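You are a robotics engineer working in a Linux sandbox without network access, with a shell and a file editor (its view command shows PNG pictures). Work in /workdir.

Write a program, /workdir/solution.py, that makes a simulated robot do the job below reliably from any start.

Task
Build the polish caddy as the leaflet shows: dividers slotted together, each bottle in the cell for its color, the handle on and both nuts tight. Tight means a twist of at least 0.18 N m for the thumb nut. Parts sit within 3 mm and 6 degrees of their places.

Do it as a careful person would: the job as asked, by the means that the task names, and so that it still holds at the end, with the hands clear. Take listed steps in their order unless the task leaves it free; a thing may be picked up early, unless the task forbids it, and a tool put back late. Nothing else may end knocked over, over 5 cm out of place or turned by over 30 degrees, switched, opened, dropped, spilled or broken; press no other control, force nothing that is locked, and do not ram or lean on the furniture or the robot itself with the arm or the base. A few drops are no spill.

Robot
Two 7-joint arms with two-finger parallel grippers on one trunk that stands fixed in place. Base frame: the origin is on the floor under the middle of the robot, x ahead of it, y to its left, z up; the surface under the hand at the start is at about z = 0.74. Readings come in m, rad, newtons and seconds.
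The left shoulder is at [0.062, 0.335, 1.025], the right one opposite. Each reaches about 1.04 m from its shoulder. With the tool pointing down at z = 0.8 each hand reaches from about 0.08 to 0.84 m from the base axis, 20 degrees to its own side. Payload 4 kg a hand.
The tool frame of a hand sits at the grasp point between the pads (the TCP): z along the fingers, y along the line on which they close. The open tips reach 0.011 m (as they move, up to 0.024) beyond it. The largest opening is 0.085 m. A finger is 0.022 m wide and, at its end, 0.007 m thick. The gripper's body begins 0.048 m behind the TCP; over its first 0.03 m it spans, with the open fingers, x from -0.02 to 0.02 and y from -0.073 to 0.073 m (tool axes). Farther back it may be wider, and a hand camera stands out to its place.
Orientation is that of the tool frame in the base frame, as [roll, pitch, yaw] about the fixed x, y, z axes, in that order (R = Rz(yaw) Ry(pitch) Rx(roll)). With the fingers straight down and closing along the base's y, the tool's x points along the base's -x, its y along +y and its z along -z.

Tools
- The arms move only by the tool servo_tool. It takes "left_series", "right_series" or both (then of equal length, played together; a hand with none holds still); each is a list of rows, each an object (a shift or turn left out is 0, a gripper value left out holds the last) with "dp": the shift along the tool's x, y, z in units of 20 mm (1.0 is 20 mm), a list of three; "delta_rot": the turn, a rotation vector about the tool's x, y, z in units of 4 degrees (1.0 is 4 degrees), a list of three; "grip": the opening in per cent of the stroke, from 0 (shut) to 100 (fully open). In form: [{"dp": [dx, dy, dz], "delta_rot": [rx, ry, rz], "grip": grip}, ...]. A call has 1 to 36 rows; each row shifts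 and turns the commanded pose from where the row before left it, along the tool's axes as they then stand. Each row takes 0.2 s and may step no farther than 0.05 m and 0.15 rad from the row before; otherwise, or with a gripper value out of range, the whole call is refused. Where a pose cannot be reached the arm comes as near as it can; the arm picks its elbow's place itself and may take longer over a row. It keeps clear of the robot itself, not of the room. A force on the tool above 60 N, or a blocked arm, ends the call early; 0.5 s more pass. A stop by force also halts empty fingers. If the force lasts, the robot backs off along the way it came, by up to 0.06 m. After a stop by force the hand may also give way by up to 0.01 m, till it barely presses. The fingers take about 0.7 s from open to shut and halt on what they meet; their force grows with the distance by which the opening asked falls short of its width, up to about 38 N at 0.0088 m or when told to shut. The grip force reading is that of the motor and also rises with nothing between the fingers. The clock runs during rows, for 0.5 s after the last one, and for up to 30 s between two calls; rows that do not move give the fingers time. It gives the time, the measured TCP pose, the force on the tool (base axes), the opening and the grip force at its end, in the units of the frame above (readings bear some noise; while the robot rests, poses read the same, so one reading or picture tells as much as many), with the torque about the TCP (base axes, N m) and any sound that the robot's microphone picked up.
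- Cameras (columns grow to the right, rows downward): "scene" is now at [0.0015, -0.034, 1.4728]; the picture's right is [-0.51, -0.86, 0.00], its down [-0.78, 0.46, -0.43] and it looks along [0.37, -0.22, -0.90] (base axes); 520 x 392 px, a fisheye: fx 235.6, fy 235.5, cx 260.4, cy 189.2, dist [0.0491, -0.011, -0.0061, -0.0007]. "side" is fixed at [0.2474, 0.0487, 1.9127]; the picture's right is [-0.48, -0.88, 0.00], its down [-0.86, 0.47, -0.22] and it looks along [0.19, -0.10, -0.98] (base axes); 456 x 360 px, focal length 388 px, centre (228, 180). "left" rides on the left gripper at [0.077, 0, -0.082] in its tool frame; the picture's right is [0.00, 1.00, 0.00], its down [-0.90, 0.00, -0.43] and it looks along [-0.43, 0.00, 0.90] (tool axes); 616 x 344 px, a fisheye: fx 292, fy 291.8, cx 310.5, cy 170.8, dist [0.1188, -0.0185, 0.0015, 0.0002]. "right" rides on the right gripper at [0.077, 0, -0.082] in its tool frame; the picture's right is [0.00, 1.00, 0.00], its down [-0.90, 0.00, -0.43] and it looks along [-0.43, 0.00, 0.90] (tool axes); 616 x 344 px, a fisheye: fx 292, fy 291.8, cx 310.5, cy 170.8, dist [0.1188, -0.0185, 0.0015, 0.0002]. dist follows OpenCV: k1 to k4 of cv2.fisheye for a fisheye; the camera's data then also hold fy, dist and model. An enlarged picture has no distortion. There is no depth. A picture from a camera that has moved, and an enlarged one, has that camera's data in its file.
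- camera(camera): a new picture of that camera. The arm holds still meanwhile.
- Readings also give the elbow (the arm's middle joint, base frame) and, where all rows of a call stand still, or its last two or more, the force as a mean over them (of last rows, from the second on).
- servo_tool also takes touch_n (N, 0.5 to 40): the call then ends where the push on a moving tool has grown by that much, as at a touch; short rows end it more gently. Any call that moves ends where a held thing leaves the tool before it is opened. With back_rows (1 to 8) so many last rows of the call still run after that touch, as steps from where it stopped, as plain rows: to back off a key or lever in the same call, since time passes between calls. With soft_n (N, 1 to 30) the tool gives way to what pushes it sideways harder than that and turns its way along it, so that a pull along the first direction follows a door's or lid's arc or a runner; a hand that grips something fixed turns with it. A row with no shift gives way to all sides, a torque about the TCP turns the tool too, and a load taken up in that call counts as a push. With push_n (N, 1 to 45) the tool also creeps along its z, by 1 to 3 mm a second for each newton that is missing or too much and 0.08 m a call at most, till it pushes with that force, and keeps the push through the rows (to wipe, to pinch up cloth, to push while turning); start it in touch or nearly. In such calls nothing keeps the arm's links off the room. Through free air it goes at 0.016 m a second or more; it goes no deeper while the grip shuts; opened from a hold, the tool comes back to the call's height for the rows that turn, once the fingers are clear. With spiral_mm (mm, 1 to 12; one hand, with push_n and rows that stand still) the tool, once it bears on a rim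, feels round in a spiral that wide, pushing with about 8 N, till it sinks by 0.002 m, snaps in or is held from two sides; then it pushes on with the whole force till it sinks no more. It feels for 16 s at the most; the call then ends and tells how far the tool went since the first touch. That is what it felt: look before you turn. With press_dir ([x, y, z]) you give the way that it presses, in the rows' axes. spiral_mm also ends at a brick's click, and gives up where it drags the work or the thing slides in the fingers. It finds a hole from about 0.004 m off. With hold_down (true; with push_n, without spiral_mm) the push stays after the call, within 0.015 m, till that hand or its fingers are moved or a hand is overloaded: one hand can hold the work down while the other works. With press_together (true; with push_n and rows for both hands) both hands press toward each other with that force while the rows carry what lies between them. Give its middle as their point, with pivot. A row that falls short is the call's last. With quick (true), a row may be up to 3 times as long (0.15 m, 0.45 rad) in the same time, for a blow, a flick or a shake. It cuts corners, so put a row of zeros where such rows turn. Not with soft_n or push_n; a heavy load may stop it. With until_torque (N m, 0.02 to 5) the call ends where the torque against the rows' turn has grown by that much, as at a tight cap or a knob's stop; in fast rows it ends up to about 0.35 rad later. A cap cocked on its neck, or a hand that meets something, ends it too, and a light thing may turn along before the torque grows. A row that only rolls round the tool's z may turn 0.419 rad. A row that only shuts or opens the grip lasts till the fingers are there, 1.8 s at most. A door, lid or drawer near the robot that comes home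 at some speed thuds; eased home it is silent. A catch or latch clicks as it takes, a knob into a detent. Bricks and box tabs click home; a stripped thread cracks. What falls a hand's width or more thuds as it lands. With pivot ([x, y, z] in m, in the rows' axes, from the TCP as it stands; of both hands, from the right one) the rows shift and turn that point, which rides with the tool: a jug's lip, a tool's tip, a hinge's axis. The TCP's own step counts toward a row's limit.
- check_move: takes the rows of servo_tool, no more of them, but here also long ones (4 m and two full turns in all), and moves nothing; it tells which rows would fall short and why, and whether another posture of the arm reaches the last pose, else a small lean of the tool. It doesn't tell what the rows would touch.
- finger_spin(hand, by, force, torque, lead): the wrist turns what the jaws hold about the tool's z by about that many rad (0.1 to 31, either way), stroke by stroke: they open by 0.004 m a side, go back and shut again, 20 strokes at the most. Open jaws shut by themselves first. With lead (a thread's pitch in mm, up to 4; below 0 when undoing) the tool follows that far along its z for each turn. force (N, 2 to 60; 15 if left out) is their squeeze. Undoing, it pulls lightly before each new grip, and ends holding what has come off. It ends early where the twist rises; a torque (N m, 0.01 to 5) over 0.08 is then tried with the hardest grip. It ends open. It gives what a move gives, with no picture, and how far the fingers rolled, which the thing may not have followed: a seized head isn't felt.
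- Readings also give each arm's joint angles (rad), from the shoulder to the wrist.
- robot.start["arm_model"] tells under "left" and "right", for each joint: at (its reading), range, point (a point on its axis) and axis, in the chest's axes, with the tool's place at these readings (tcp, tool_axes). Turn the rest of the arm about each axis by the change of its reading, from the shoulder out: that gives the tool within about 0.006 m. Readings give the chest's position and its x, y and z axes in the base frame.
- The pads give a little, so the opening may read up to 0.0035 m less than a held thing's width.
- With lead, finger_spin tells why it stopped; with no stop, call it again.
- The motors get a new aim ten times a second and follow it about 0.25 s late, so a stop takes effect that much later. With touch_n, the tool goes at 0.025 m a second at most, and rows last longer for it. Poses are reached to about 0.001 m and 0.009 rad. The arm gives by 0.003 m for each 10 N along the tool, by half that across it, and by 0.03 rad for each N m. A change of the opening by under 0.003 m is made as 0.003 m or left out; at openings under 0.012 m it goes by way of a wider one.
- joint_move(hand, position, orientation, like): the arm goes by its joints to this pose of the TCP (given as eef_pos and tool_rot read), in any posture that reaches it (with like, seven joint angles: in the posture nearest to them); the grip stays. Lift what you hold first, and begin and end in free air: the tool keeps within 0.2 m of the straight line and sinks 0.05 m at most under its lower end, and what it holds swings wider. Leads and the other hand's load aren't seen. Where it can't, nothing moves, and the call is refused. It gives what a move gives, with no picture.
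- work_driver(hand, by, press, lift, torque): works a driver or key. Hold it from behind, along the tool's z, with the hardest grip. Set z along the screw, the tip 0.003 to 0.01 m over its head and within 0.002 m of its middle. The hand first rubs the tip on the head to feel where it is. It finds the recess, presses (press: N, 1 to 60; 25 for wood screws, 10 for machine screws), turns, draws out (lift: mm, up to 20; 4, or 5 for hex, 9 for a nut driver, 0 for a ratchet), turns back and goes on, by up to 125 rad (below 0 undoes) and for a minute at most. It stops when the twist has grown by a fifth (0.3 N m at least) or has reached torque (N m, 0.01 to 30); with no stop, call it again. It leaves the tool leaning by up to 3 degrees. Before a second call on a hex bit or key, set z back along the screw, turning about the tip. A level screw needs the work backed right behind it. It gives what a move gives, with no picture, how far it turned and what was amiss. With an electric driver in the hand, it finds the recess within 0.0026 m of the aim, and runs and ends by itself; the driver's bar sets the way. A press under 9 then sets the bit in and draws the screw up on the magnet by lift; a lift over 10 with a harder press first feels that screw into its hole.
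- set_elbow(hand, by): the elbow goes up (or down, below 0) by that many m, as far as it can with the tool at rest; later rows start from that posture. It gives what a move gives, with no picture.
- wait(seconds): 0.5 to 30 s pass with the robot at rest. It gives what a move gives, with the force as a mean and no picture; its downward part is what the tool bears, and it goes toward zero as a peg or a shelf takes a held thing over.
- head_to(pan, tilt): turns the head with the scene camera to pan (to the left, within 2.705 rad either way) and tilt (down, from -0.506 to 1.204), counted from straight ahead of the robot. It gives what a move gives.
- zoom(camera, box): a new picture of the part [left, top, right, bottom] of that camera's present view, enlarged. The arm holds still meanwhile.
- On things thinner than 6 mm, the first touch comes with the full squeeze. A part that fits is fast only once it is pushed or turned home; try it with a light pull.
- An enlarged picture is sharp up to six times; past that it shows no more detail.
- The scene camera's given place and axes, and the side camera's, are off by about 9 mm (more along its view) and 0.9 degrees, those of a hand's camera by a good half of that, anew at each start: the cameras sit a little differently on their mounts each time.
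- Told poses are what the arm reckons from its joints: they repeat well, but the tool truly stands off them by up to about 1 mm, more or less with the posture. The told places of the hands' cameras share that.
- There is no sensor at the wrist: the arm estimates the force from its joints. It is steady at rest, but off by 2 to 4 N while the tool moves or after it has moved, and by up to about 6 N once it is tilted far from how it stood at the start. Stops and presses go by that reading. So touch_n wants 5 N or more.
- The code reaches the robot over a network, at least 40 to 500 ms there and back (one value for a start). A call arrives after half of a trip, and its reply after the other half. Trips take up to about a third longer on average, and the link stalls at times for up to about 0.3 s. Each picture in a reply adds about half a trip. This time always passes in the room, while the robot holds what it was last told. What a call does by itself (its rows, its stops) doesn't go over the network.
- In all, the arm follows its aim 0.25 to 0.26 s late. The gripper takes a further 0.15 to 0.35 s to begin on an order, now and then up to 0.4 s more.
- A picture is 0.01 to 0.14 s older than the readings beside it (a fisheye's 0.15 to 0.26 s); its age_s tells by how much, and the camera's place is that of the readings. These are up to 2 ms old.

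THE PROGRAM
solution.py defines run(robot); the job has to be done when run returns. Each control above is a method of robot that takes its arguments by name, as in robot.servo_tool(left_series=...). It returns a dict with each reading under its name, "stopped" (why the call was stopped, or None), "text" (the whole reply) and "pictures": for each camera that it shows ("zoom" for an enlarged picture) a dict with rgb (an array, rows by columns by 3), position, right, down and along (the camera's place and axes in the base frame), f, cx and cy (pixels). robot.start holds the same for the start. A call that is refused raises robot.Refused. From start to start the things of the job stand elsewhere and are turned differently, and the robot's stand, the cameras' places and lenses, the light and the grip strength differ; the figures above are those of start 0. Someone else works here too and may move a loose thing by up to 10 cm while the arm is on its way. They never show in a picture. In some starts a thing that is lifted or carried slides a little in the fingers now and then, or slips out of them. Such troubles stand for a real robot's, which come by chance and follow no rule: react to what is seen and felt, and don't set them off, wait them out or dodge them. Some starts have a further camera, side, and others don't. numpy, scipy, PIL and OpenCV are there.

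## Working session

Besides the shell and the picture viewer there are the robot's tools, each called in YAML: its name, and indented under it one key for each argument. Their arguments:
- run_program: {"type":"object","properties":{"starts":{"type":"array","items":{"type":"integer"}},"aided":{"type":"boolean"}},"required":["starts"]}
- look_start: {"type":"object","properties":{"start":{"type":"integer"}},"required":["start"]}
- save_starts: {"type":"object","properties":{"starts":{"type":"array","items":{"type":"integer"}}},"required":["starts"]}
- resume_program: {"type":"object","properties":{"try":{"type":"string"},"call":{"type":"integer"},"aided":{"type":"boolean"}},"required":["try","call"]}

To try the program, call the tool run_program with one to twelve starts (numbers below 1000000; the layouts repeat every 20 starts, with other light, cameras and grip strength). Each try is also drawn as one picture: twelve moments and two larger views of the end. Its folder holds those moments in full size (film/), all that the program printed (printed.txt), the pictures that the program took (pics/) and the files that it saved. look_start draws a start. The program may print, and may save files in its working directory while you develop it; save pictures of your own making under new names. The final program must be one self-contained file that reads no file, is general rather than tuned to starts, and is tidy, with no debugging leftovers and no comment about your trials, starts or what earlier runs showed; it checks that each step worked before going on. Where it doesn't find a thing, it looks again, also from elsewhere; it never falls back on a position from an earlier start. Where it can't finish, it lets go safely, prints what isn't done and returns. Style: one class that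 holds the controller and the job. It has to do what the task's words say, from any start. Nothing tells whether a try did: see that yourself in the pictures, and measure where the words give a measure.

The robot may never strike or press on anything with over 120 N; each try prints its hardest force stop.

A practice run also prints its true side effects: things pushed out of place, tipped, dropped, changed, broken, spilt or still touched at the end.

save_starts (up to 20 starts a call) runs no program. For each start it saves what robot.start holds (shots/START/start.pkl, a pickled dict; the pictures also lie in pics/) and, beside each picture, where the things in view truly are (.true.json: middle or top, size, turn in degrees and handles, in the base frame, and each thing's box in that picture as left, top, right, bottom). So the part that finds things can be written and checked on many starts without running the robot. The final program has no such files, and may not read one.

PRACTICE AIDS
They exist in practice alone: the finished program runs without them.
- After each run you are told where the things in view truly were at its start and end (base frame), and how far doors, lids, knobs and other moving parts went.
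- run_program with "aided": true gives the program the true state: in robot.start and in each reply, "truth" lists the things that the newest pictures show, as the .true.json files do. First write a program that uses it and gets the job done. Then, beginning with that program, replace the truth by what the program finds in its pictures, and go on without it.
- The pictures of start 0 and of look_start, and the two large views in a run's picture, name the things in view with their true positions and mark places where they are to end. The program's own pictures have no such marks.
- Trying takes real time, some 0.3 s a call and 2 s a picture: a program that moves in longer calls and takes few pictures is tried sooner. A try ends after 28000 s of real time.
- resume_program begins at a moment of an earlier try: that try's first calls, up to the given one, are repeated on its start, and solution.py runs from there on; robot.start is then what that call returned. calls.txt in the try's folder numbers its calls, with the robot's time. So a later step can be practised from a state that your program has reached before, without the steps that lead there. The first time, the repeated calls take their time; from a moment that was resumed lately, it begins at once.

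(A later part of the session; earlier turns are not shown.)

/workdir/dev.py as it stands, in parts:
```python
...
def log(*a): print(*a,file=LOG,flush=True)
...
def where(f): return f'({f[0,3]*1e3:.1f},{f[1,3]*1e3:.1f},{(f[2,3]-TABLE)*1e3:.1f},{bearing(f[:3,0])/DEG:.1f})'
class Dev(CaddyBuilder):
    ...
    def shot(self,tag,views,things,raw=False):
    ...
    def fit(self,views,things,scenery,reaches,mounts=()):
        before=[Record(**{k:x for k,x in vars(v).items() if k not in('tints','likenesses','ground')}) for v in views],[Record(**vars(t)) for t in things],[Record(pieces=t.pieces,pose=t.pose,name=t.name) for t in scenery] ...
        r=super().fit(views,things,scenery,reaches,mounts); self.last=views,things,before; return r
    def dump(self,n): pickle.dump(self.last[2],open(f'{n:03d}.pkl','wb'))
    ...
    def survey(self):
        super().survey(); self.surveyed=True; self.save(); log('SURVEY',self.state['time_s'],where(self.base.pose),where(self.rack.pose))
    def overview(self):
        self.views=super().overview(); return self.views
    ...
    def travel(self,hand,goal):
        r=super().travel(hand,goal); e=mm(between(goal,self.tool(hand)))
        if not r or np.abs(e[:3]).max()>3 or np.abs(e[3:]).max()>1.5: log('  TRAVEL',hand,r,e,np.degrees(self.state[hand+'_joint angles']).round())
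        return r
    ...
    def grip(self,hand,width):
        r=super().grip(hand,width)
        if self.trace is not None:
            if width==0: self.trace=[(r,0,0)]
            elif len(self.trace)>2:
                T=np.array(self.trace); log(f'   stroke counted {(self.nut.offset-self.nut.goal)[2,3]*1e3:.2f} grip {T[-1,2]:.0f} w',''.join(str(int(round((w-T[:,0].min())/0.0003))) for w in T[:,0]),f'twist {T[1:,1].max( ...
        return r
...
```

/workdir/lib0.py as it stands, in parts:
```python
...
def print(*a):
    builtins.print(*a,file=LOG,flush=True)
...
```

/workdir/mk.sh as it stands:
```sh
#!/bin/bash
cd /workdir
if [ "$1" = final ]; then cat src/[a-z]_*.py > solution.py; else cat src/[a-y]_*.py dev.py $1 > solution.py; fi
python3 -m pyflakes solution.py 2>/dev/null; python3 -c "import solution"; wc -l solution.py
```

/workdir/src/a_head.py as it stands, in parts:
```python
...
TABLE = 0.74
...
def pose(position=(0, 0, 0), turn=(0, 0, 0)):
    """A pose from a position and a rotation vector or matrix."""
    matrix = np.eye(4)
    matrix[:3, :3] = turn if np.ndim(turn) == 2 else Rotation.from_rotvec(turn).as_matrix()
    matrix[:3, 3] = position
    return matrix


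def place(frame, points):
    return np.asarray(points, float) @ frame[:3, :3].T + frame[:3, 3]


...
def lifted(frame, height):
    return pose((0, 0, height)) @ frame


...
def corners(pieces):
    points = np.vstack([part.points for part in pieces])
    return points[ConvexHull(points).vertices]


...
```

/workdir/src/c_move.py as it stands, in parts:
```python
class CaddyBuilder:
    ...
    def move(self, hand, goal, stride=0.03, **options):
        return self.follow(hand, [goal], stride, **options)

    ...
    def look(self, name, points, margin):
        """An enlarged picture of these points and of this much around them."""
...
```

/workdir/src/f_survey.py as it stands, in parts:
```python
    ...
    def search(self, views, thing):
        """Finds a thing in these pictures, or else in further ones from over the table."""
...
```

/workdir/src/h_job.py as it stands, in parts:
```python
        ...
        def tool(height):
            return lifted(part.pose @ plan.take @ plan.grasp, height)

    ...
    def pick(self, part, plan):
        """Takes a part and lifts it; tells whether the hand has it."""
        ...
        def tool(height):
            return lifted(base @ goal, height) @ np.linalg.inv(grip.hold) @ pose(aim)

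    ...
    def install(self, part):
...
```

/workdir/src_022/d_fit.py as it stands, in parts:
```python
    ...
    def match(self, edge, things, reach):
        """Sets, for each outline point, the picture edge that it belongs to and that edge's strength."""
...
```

View /tmp/a.png

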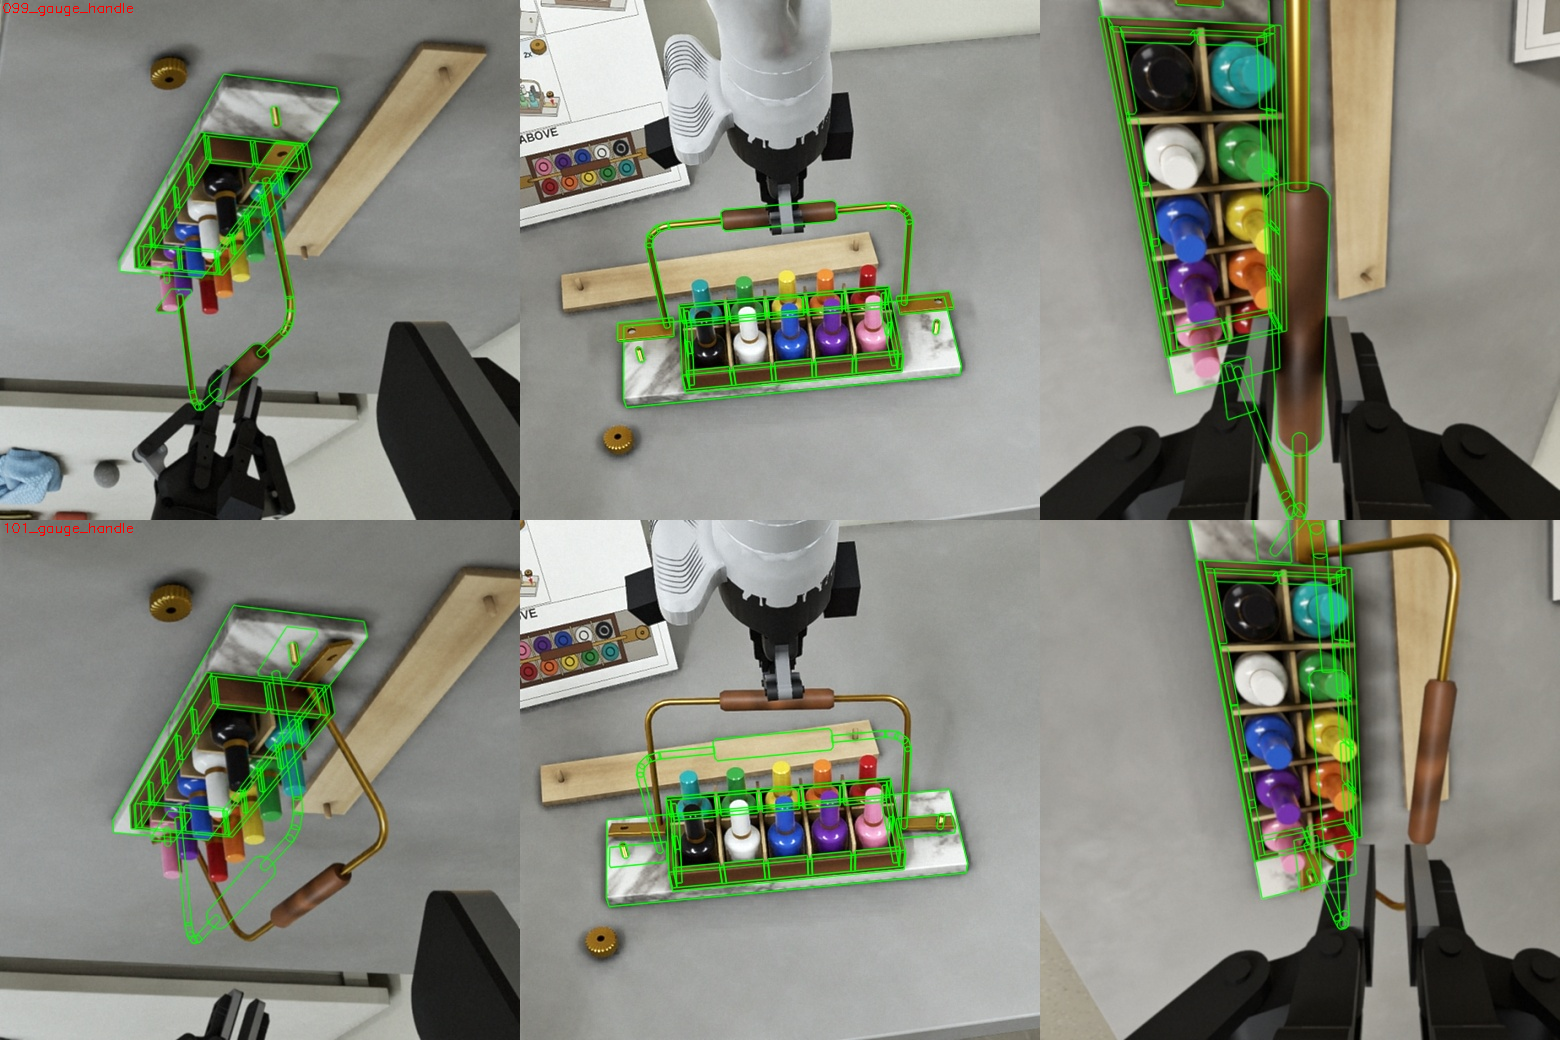

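```bash
cd /workdir && cat u15.py; grep -H "LOST" runs/02[2-5]_*/log.txt | sed 's/runs\///; s/log.txt//' ; grep -H "left the tool" runs/02[2-5]_*/log.txt | sed 's/runs\///; s/log.txt//' | cut -c1-150
```

```text
import sys,re,glob,numpy as np
# in-hand shifts at gauges while holding
for f in sorted(glob.glob(f'runs/{sys.argv[1]}_start*/log.txt'),key=lambda f:int(re.search(r'start(\d+)',f)[1])):
    out=[];held=False;k=0
    for l in open(f):
        if m:=re.match(r'PLAN #(\d+) t\d+ (.*) at ',l): part=m[2].replace(' bottle','').replace('short divider ','s').replace(' divider','').replace(' ','')
        if 'pick True' in l: held=True;k=0
        if 'insert' in l: held=False
        if held and (m:=re.search(r'\[(\d+)\].*gauge ok.*body [\d.]+/\d+ \[(.*?)\]',l)):
            v=np.array(m[2].split(),float); k+=1
            if k<3 and (np.abs(v[:3]).max()>2.5 or np.abs(v[3:]).max()>3.5): out.append(f'{part}[{m[1]}]k{k} {v[[0,2,3,4]].round(1).tolist()}')
    print(re.search(r'start(\d+)',f)[1],'; '.join(out))
024_start3/:  #645 LOST red bottle (571.3,-236.8,112.1,13.1) None
024_start3/:  #752 LOST yellow bottle (428.1,-547.3,37.0,-25.0) None
024_start3/:  #965 LOST nut 1 (359.2,-299.4,104.5,10.1) None
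025_start13/:  #201 LOST short divider 1 (618.0,26.7,163.2,15.1) None
025_start26/:  #772 LOST handle (624.7,-59.4,27.6,88.3) base
025_start29/:  #172 LOST short divider 2 (381.9,252.9,38.6,82.7) rack
025_start29/:  #450 LOST purple bottle (374.4,-268.0,30.5,10.7) None
022_start1/:     #933 t1251 right z45.9 hd-41 w0.0 F[0.7, -0.7, 1.2] T[0.09, -0.39, 0.09] stopped in row 2 (right hand): the held thing left the tool;
022_start1/:     #1358 t1839 left z40.4 hd107 w28.4 F[0.9, 1.7, -0.8] T[-0.3, -0.15, -0.28] stopped in row 1 (left hand): the held thing left the tool
022_start3/:     #389 t460 right z87.4 hd107 w0.0 F[0.6, 1.0, -0.9] T[-0.01, 0.17, -0.14] stopped in row 1 (right hand): the held thing left the tool;
022_start6/:     #1006 t1311 left z55.2 hd41 w0.0 F[0.7, -1.8, 2.9] T[0.12, 0.09, 0.13] stopped in row 2 (left hand): the held thing left the tool; th
022_start7/:     #1544 t2536 left z42.5 hd-69 w0.0 F[-1.6, -2.2, 1.2] T[0.43, -0.21, -0.24] stopped in row 2 (left hand): the held thing left the tool
022_start8/:     #1307 t1888 left z40.4 hd119 w0.0 F[-1.3, -2.4, -0.7] T[0.28, -0.18, 0.23] stopped in row 2 (left hand): the held thing left the tool
023_start1/:     #180 t955 left z43.8 hd129 w20.9 F[-1.1, -0.8, 0.0] T[0.02, -0.16, -0.18] stopped in row 1 (left hand): the held thing left the tool;
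024_start3/:     #646 t764 right z189.1 hd13 w0.0 F[-0.1, 0.3, 0.7] T[0.13, 0.07, -0.07] stopped in row 8 (right hand): the held thing left the tool; 
024_start3/:     #753 t898 right z114.0 hd-25 w0.0 F[-0.3, 0.7, -1.3] T[-0.21, 0.02, -0.11] stopped in row 1 (right hand): the held thing left the too
024_start3/:     #966 t1162 right z133.4 hd10 w0.0 F[-0.2, -0.4, -1.5] T[0.13, 0.06, -0.12] stopped in row 4 (right hand): the held thing left the too
025_start13/:     #202 t291 left z206.5 hd16 w0.0 F[-1.0, -0.5, 1.2] T[-0.05, -0.1, 0.04] stopped in row 22 (left hand): the held thing left the tool;
025_start29/:     #173 t295 right z81.5 hd83 w0.0 F[0.4, 0.6, -0.4] T[-0.21, -0.14, 0.04] stopped in row 5 (right hand): the held thing left the tool;
025_start29/:     #451 t686 right z107.5 hd11 w0.0 F[-1.3, -0.6, -1.1] T[0.02, -0.16, 0.27] stopped in row 6 (right hand): the held thing left the too
025_start29/:     #452 t687 right z125.7 hd11 w0.0 F[0.8, -2.3, 1.3] T[0.25, 0.16, 0.12] stopped in row 1 (right hand): the held thing left the tool; 
```

```bash
cd /workdir && cat > u20.py <<'E'
import re,glob,sys,numpy as np
for f in sorted(glob.glob('runs/02[2-9]_start*/log.txt')+glob.glob('runs/03*_start*/log.txt')):
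    out=[];name='';held=False;k=0
    for l in open(f):
        m=re.match(r'PLAN #\d+ t\d+ (.*) at',l)
        if m: name=m.group(1)
        if 'pick True' in l: held=True;k=0
        if 'insert True' in l or 'LOST' in l: held=False
        if 'LOST' in l: out.append(f'{name}:LOST')
        m=re.search(r'gauge (\w+) base .*? body ([\d.]+)/\d+ \[(.*?)\] rel',l)
        if m and held:
            v=np.array(m.group(3).split(),float);k+=1
            if abs(v[2])>2.6 or abs(v[0])>4 or np.abs(v[3:]).max()>5 or m.group(1)!='ok': out.append(f'{name}[{k}]{"" if m.group(1)=="ok" else "FAIL"}:{np.round(v,0).astype(int).tolist()}')
    if out: print(f.split('/')[1],' | '.join(out))
E
python3 u20.py | cut -c1-420
```

```text
022_start11 short divider 2[1]:[0, 0, 3, 0, 1, 0] | short divider 2[2]:[0, 0, -4, 0, -1, 0]
022_start12 long divider[1]:[-1, 0, -3, -1, 0, 0] | handle[1]:[1, 0, 5, 0, 0, 0]
022_start8 blue bottle[1]:[1, 0, -3, 0, 1, 0]
024_start0 short divider 2[4]:[1, 0, 0, 0, -10, 0] | short divider 2[7]:[1, 0, 1, 0, -12, 0]
024_start1 nut 1[2]FAIL:[-1, 0, 0, 0, 0, 0]
024_start11 short divider 2[1]:[-1, 0, 3, 0, 0, 0]
024_start19 white bottle[1]:[2, 0, -3, 1, -1, 0]
024_start3 red bottle:LOST | yellow bottle:LOST | nut 1:LOST | nut 1[1]FAIL:[0, 0, 0, 0, 0, 0] | nut 1[2]FAIL:[0, 0, 0, 0, 0, 0] | nut 1[3]FAIL:[0, 0, 0, 0, 0, 0] | nut 1[4]FAIL:[-1, 0, 0, 0, 0, 0] | nut 1[5]FAIL:[-1, 0, 0, 0, 0, 0] | nut 1[6]FAIL:[-1, 0, 0, 0, 0, 0] | nut 1[7]FAIL:[0, 0, 0, 0, 0, 0] | nut 1[8]FAIL:[0, 0, 0, 0, 0, 0] | nut 1[9]FAIL:[0, 0, 0, 0, 0, 0] | nut 1[10]FAIL:[0, 0, 0, 0, 0, 0] | nut 1[11]FAIL
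025_start13 short divider 1:LOST
025_start26 purple bottle[1]:[2, 0, -3, -1, -2, 0] | handle[1]:[1, -1, 15, 3, 0, 0] | handle:LOST
025_start29 short divider 2:LOST | purple bottle:LOST
```

```bash
cd /workdir && for f in runs/02[245]_start*/log.txt; do n=$(grep -n "PLAN.*handle" $f | head -1 | cut -d: -f1); [ -n "$n" ] && echo "$(echo $f | cut -d/ -f2) $(sed -n "${n}p" $f | grep -o 'lean [0-9]*') $(sed -n "$n,\$p" $f | grep -m1 'pick' | awk '{print $4}') $(sed -n "$n,\$p" $f | grep -m2 'gauge' | grep -o 'body [^]]*]' | tr -s ' ' | tr '\n' ' ') $(grep -m1 -o 'grip [0-9]*' $f) cap $(grep -A6 'PLAN.*pink' $f | grep -m1 'pick True' | awk '{print $4}')"; done; sed -n 752,762p runs/025_start26/calls.txt | cut -c1-200
```

```text
022_start1 lean 0 0.0177 body 0.85/793 [ 0.31 0.5 -0.74 0.73 0.51 0.22] body 0.81/745 [ 0.05 0.01 0.07 -0.26 -0.03 -0.03]  grip 0 cap 0.0165
022_start10 lean 0 0.0175 body 0.88/774 [ 0.44 -0.23 0.23 -0.31 -0.21 -0.26] body 0.89/713 [-0.2 0.01 0.14 0.13 -0.02 0.04]  grip 0 cap 0.0164
022_start11 lean 20 0.0176 body 0.88/708 [ 0.11 0.16 -0.38 0.7 0.29 -0.18] body 0.86/702 [-0.16 -0.01 0.17 -0.21 -0.15 0.04]  grip 23 cap 0.0164
022_start12 lean 0 0.0176 body 0.78/715 [ 0.9 -0.36 5.18 0.09 0.04 -0.09] body 0.79/698 [-0.59 0.03 0.33 -0.02 0.02 -0.01]  grip 0 cap 0.0164
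022_start2 lean 0 0.0175 body 0.81/715 [-0.07 0.1 0.25 0.02 0.07 0.04] body 0.82/726 [ 0.45 0.01 -0.2 0.01 -0.14 -0.02]  grip 0 cap 0.0165
022_start4 lean 20 0.0175 body 0.93/784 [-1.28 -0.03 0.15 -0.37 0.08 -0.05] body 0.90/759 [ 0.72 -0.09 -0.31 0.22 -0.45 0.1 ]  grip 42 cap 0.0164
022_start5 lean 0 0.0177 body 0.83/681 [-0.35 0.54 0.74 1.6 0.02 0.24] body 0.81/680 [ 0.01 0.04 0.49 0.05 -0.07 -0.06]   cap 0.0164
022_start6 lean 20 0.0175 body 0.84/813 [-0.08 -0.34 0.58 0.34 0.02 0.05] body 0.87/771 [ 0.71 -0.14 -0.29 -0.02 -0.4 0.15]  grip 36 cap 0.0163
022_start7 lean 0 0.0177 body 0.83/674 [ 0.18 0.64 -0.18 1.14 0.27 0.11] body 0.81/656 [ 0.41 -0.02 -0.34 0.08 0.08 0.05]  grip 26 cap 0.0165
022_start8 lean 20 0.0176 body 0.84/797 [-0.19 -0.6 0.47 -0.68 0.03 -0.01] body 0.82/758 [-0.16 -0.08 0.51 0.24 0.11 -0.01]  grip 0 cap 0.0164
022_start9 lean 0 0.0176 body 0.91/721 [-0.34 0.38 -0.56 0.17 0.07 -0.05] body 0.84/708 [-0.16 0.03 0.65 -0.03 0.22 0.05]  grip 0 cap 0.0163
024_start0 lean 0 0.0176 body 0.88/665 [-0.75 -0.35 1.23 -0.2 -0.14 0.05] body 0.85/656 [-0.09 -0.05 0.35 0.36 -0.07 -0.02]  grip 38 cap 0.0166
024_start1 lean 0 0.0177 body 0.84/799 [-0.84 -0.08 -0.41 0.23 0.37 0.16] body 0.85/746 [-0.13 0.04 0.26 -0.08 -0.39 -0.12]  grip 37 cap 0.0165
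024_start11 lean 20 0.0176 body 0.85/717 [-0.55 0.2 0.82 0.34 -0.26 0.05] body 0.86/682 [-0.14 -0.03 0.43 -0.53 0.08 0.01]  grip 24 cap 0.0164
024_start14 lean 0 0.0175 body 0.83/597 [ 0.4 -0.19 0.96 -0.71 -0.2 -0.04] body 0.81/606 [-0.12 0.01 0.28 0.64 0.1 0.04]  grip 21 cap 0.0164
024_start15 lean 0 0.0175 body 0.87/683 [-0.66 -0.12 1.14 0.31 -0.04 0.09] body 0.83/656 [ 0.43 0.01 -0.2 0.16 0.09 -0.01]  grip 33 cap 0.0163
024_start16 lean 20 0.0176 body 0.94/695 [ 0.04 0.23 1.47 -0.23 -0.28 0.07] body 0.88/637 [ 0.07 -0.02 -0.23 0.16 -0.07 -0.03]  grip 44 cap 0.0166
024_start17 lean 0 0.0177 body 0.86/752 [ 0.67 -0.34 -0.31 -0.32 0.03 -0.07] body 0.86/739 [-0.09 0.01 0.12 -0.02 -0.02 0. ]  grip 38 cap 0.0165
024_start18 lean 0 0.0177 body 0.93/793 [ 0.8 0.06 -0.23 -0.11 -0.2 -0.03] body 0.93/735 [-0.36 -0. 0.34 0.09 -0.08 0. ]  grip 35 cap 0.0164
024_start19 lean 0 0.0176 body 0.86/778 [ 0.13 -0.14 0.58 0.32 0.53 -0.28] body 0.88/735 [ 0.07 0.02 -0.16 0.1 0.04 0.04]  grip 33 cap 0.0165
024_start3 lean 0 0.0176 body 0.89/712 [-0.37 -0.48 1.57 -1.13 -0.01 0.09] body 0.88/677 [ 0.63 -0.1 -0.23 0.48 -0.13 0.04]   cap 0.0164
024_start5 lean 0 0.0177 body 0.84/709 [0.37 0.62 0.2 0.75 0.35 0.06] body 0.82/642 [-0.16 -0.02 1.32 0.14 0.14 0.03]  grip 25 cap 0.0164
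025_start21 lean 0 0.0176 body 0.77/796 [-0.5 -0.14 0.59 0.19 -0.13 0.05] body 0.73/748 [-0.77 0.06 -0.09 -0.09 -0.21 -0.04]  grip 38 cap 0.0164
025_start22 lean 0 0.0176 body 0.81/713 [ 0.44 -0.09 1.28 -0.41 -0.1 -0.16] body 0.82/718 [-0.84 0.03 -0.44 0.17 -0.08 0.03]  grip 39 cap 0.0164
025_start23 lean 0 0.0175 body 0.89/738 [-0.07 -0.01 -0.07 0.06 0.19 0.18] body 0.89/683 [ 0.13 -0.09 0.01 0.29 -0.09 0.03]  grip 23 cap 0.0163
025_start24 lean 20 0.0175 body 0.85/726 [-0.22 -0.18 0.43 -0.39 0.38 0.01] body 0.86/685 [-0.13 -0.13 -0.16 0.26 -0.57 0.07]  grip 22 cap 0.0164
025_start25 lean 0 0.0177 body 0.85/666 [ 0.04 0.15 0.53 0.64 -0.17 -0.01] body 0.80/675 [ 0.01 0.03 0.05 -0.4 -0.21 -0.07]  grip 33 cap 0.0164
025_start26 lean 20 0.0168 body 0.78/868 [ 0.92 -0.58 15.38 2.55 -0.03 -0. ] body 0.81/834 [ 0.11 0.19 2.09 0.48 -0.58 0.05]   cap 0.0165
025_start27 lean 0 0.0176 body 0.81/702 [ 0.55 0.13 0.46 -0.11 -0.01 -0.05] body 0.79/639 [ 0. 0.03 0.14 -0.12 -0.02 -0.08]  grip 40 cap 0.0166
025_start28 lean 20 0.0177 body 0.87/817 [ 0.51 0.34 0.83 0.48 0.08 -0.03] body 0.84/753 [-0.19 -0.04 0.06 -0.02 -0.14 0.09]  grip 29 cap 0.0163
025_start30 lean 0 0.0178 body 0.91/778 [ 0.67 -0.12 0.13 0.21 0.23 -0.05] body 0.84/706 [-0.18 0.01 0.38 0.29 -0.31 0. ]  grip 26 cap 0.0163
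025_start31 lean 20 0.0177 body 0.83/754 [-0.52 0. 1.19 0.24 -0.09 0.06] body 0.82/745 [ 0.23 0. -0.6 -0.17 0.26 -0.02]  grip 27 cap 0.0163
752 1082.6 s servo_tool
753 1084.2 s servo_tool
754 1086.1 s servo_tool
755 1087.8 s servo_tool
756 1090.1 s servo_tool
757 1092.0 s servo_tool
758 1093.2 s wait
759 1093.6 s zoom
760 1093.9 s zoom
761 1094.3 s zoom
762 1096.4 s servo_tool
```

```bash
cd /workdir && cp -r src src_025
cat > x5.py <<'E'

def slim(v): return Record(**{k:x for k,x in vars(v).items() if k not in('tints','likenesses','ground')},likenesses={})
class Dropper(Dev):
    def snapshot(self): return {n:Record(name=n,pose=t.pose) for n,t in self.things.items()}
    def drop(self,k,part,height,over):
        before=self.overview(); origin=part.pose; carrier=part.on
        plan=CaddyBuilder.plan(self,part); hand=plan.hand
        if not self.pick(part,plan): log('no pick',part.name); return
        if over:
            spot=self.base.pose@part.goal@plan.put
            spot=pose((*self.rng.uniform(-0.03,0.03,2),0),(0,0,0))@spot@pose(turn=(0,0,self.rng.uniform(-.5,.5)))
            self.travel(hand,lifted(spot,height)@np.linalg.inv(self.held[hand].hold))
        else: self.move(hand,lifted(self.tool(hand),height-0.03))
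        if hand not in self.held: log('really lost')
        at=part.pose; self.held.pop(hand,None)
        self.grip(hand,self.state[hand+'_width']+0.006); self.grip(hand,0)
        del self.things[part.name]
        after=self.overview(); truth=[]
        c=np.r_[place(at,corners(part.pieces)).mean(0)[:2],TABLE+0.02]; m=0.2 if part.kind=='handle' or 'long' in part.name else 0.13
        near=[]
        for n in ('scene','left','right'): near.append(self.look(n,c,m)); truth+=self.state.get('truth') or []
        self.shot(f'drop{k}_'+part.name.replace(' ','_'),near,[])
        pickle.dump(dict(name=part.name,origin=origin,at=at,height=height,over=over,before=[slim(v) for v in before],after=[slim(v) for v in after],near=[slim(v) for v in near],things=self.snapshot(),truth=self.truths),open(f'drop{k}.pkl','wb'))
        log('DROPPED',k,part.name,height,over,where(at))
    truths=None
    def call(self,control,**a):
        r=super().call(control,**a)
        if control=='zoom': self.truths=((self.truths or [])+[r.get('truth')])[-8:]
        return r
    def build(self):
        self.survey(); self.rng=rng=np.random.default_rng(int(self.base.pose[0,3]*1e6))
        P=self.parts; h=lambda: rng.uniform(0.02,0.11)
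        mode=rng.integers(3)
        if mode==0: todo=[(P[0],h(),0),(P[3],0.08,1)]
        else:
            self.install(P[0])
            if mode==2: self.install(P[1])
            todo=[(P[mode],h(),0),(P[4],0.09,1)] if mode==1 else [(P[3],rng.uniform(0.04,0.1),1),(P[2],h(),0),(P[4],h(),0)]
        todo+=[(P[16],h(),0),(P[17],h(),0),(P[5+rng.integers(5)],h(),0),(P[10+rng.integers(5)],rng.uniform(0.06,0.1),1),(P[15],h(),0)]
        for k,(part,height,over) in enumerate(todo):
            try: self.drop(k,part,height,over)
            except RuntimeError as e: log('skip',part.name,e)
def run(robot):
    c=Dropper(robot); t0=time.time()
    try: c.build()
    except Exception: log(traceback.format_exc()); print(traceback.format_exc()[-400:])
    log('END',c.state['time_s'],c.calls,time.time()-t0)
E
./mk.sh x5.py
```

```text
1397 solution.py
```

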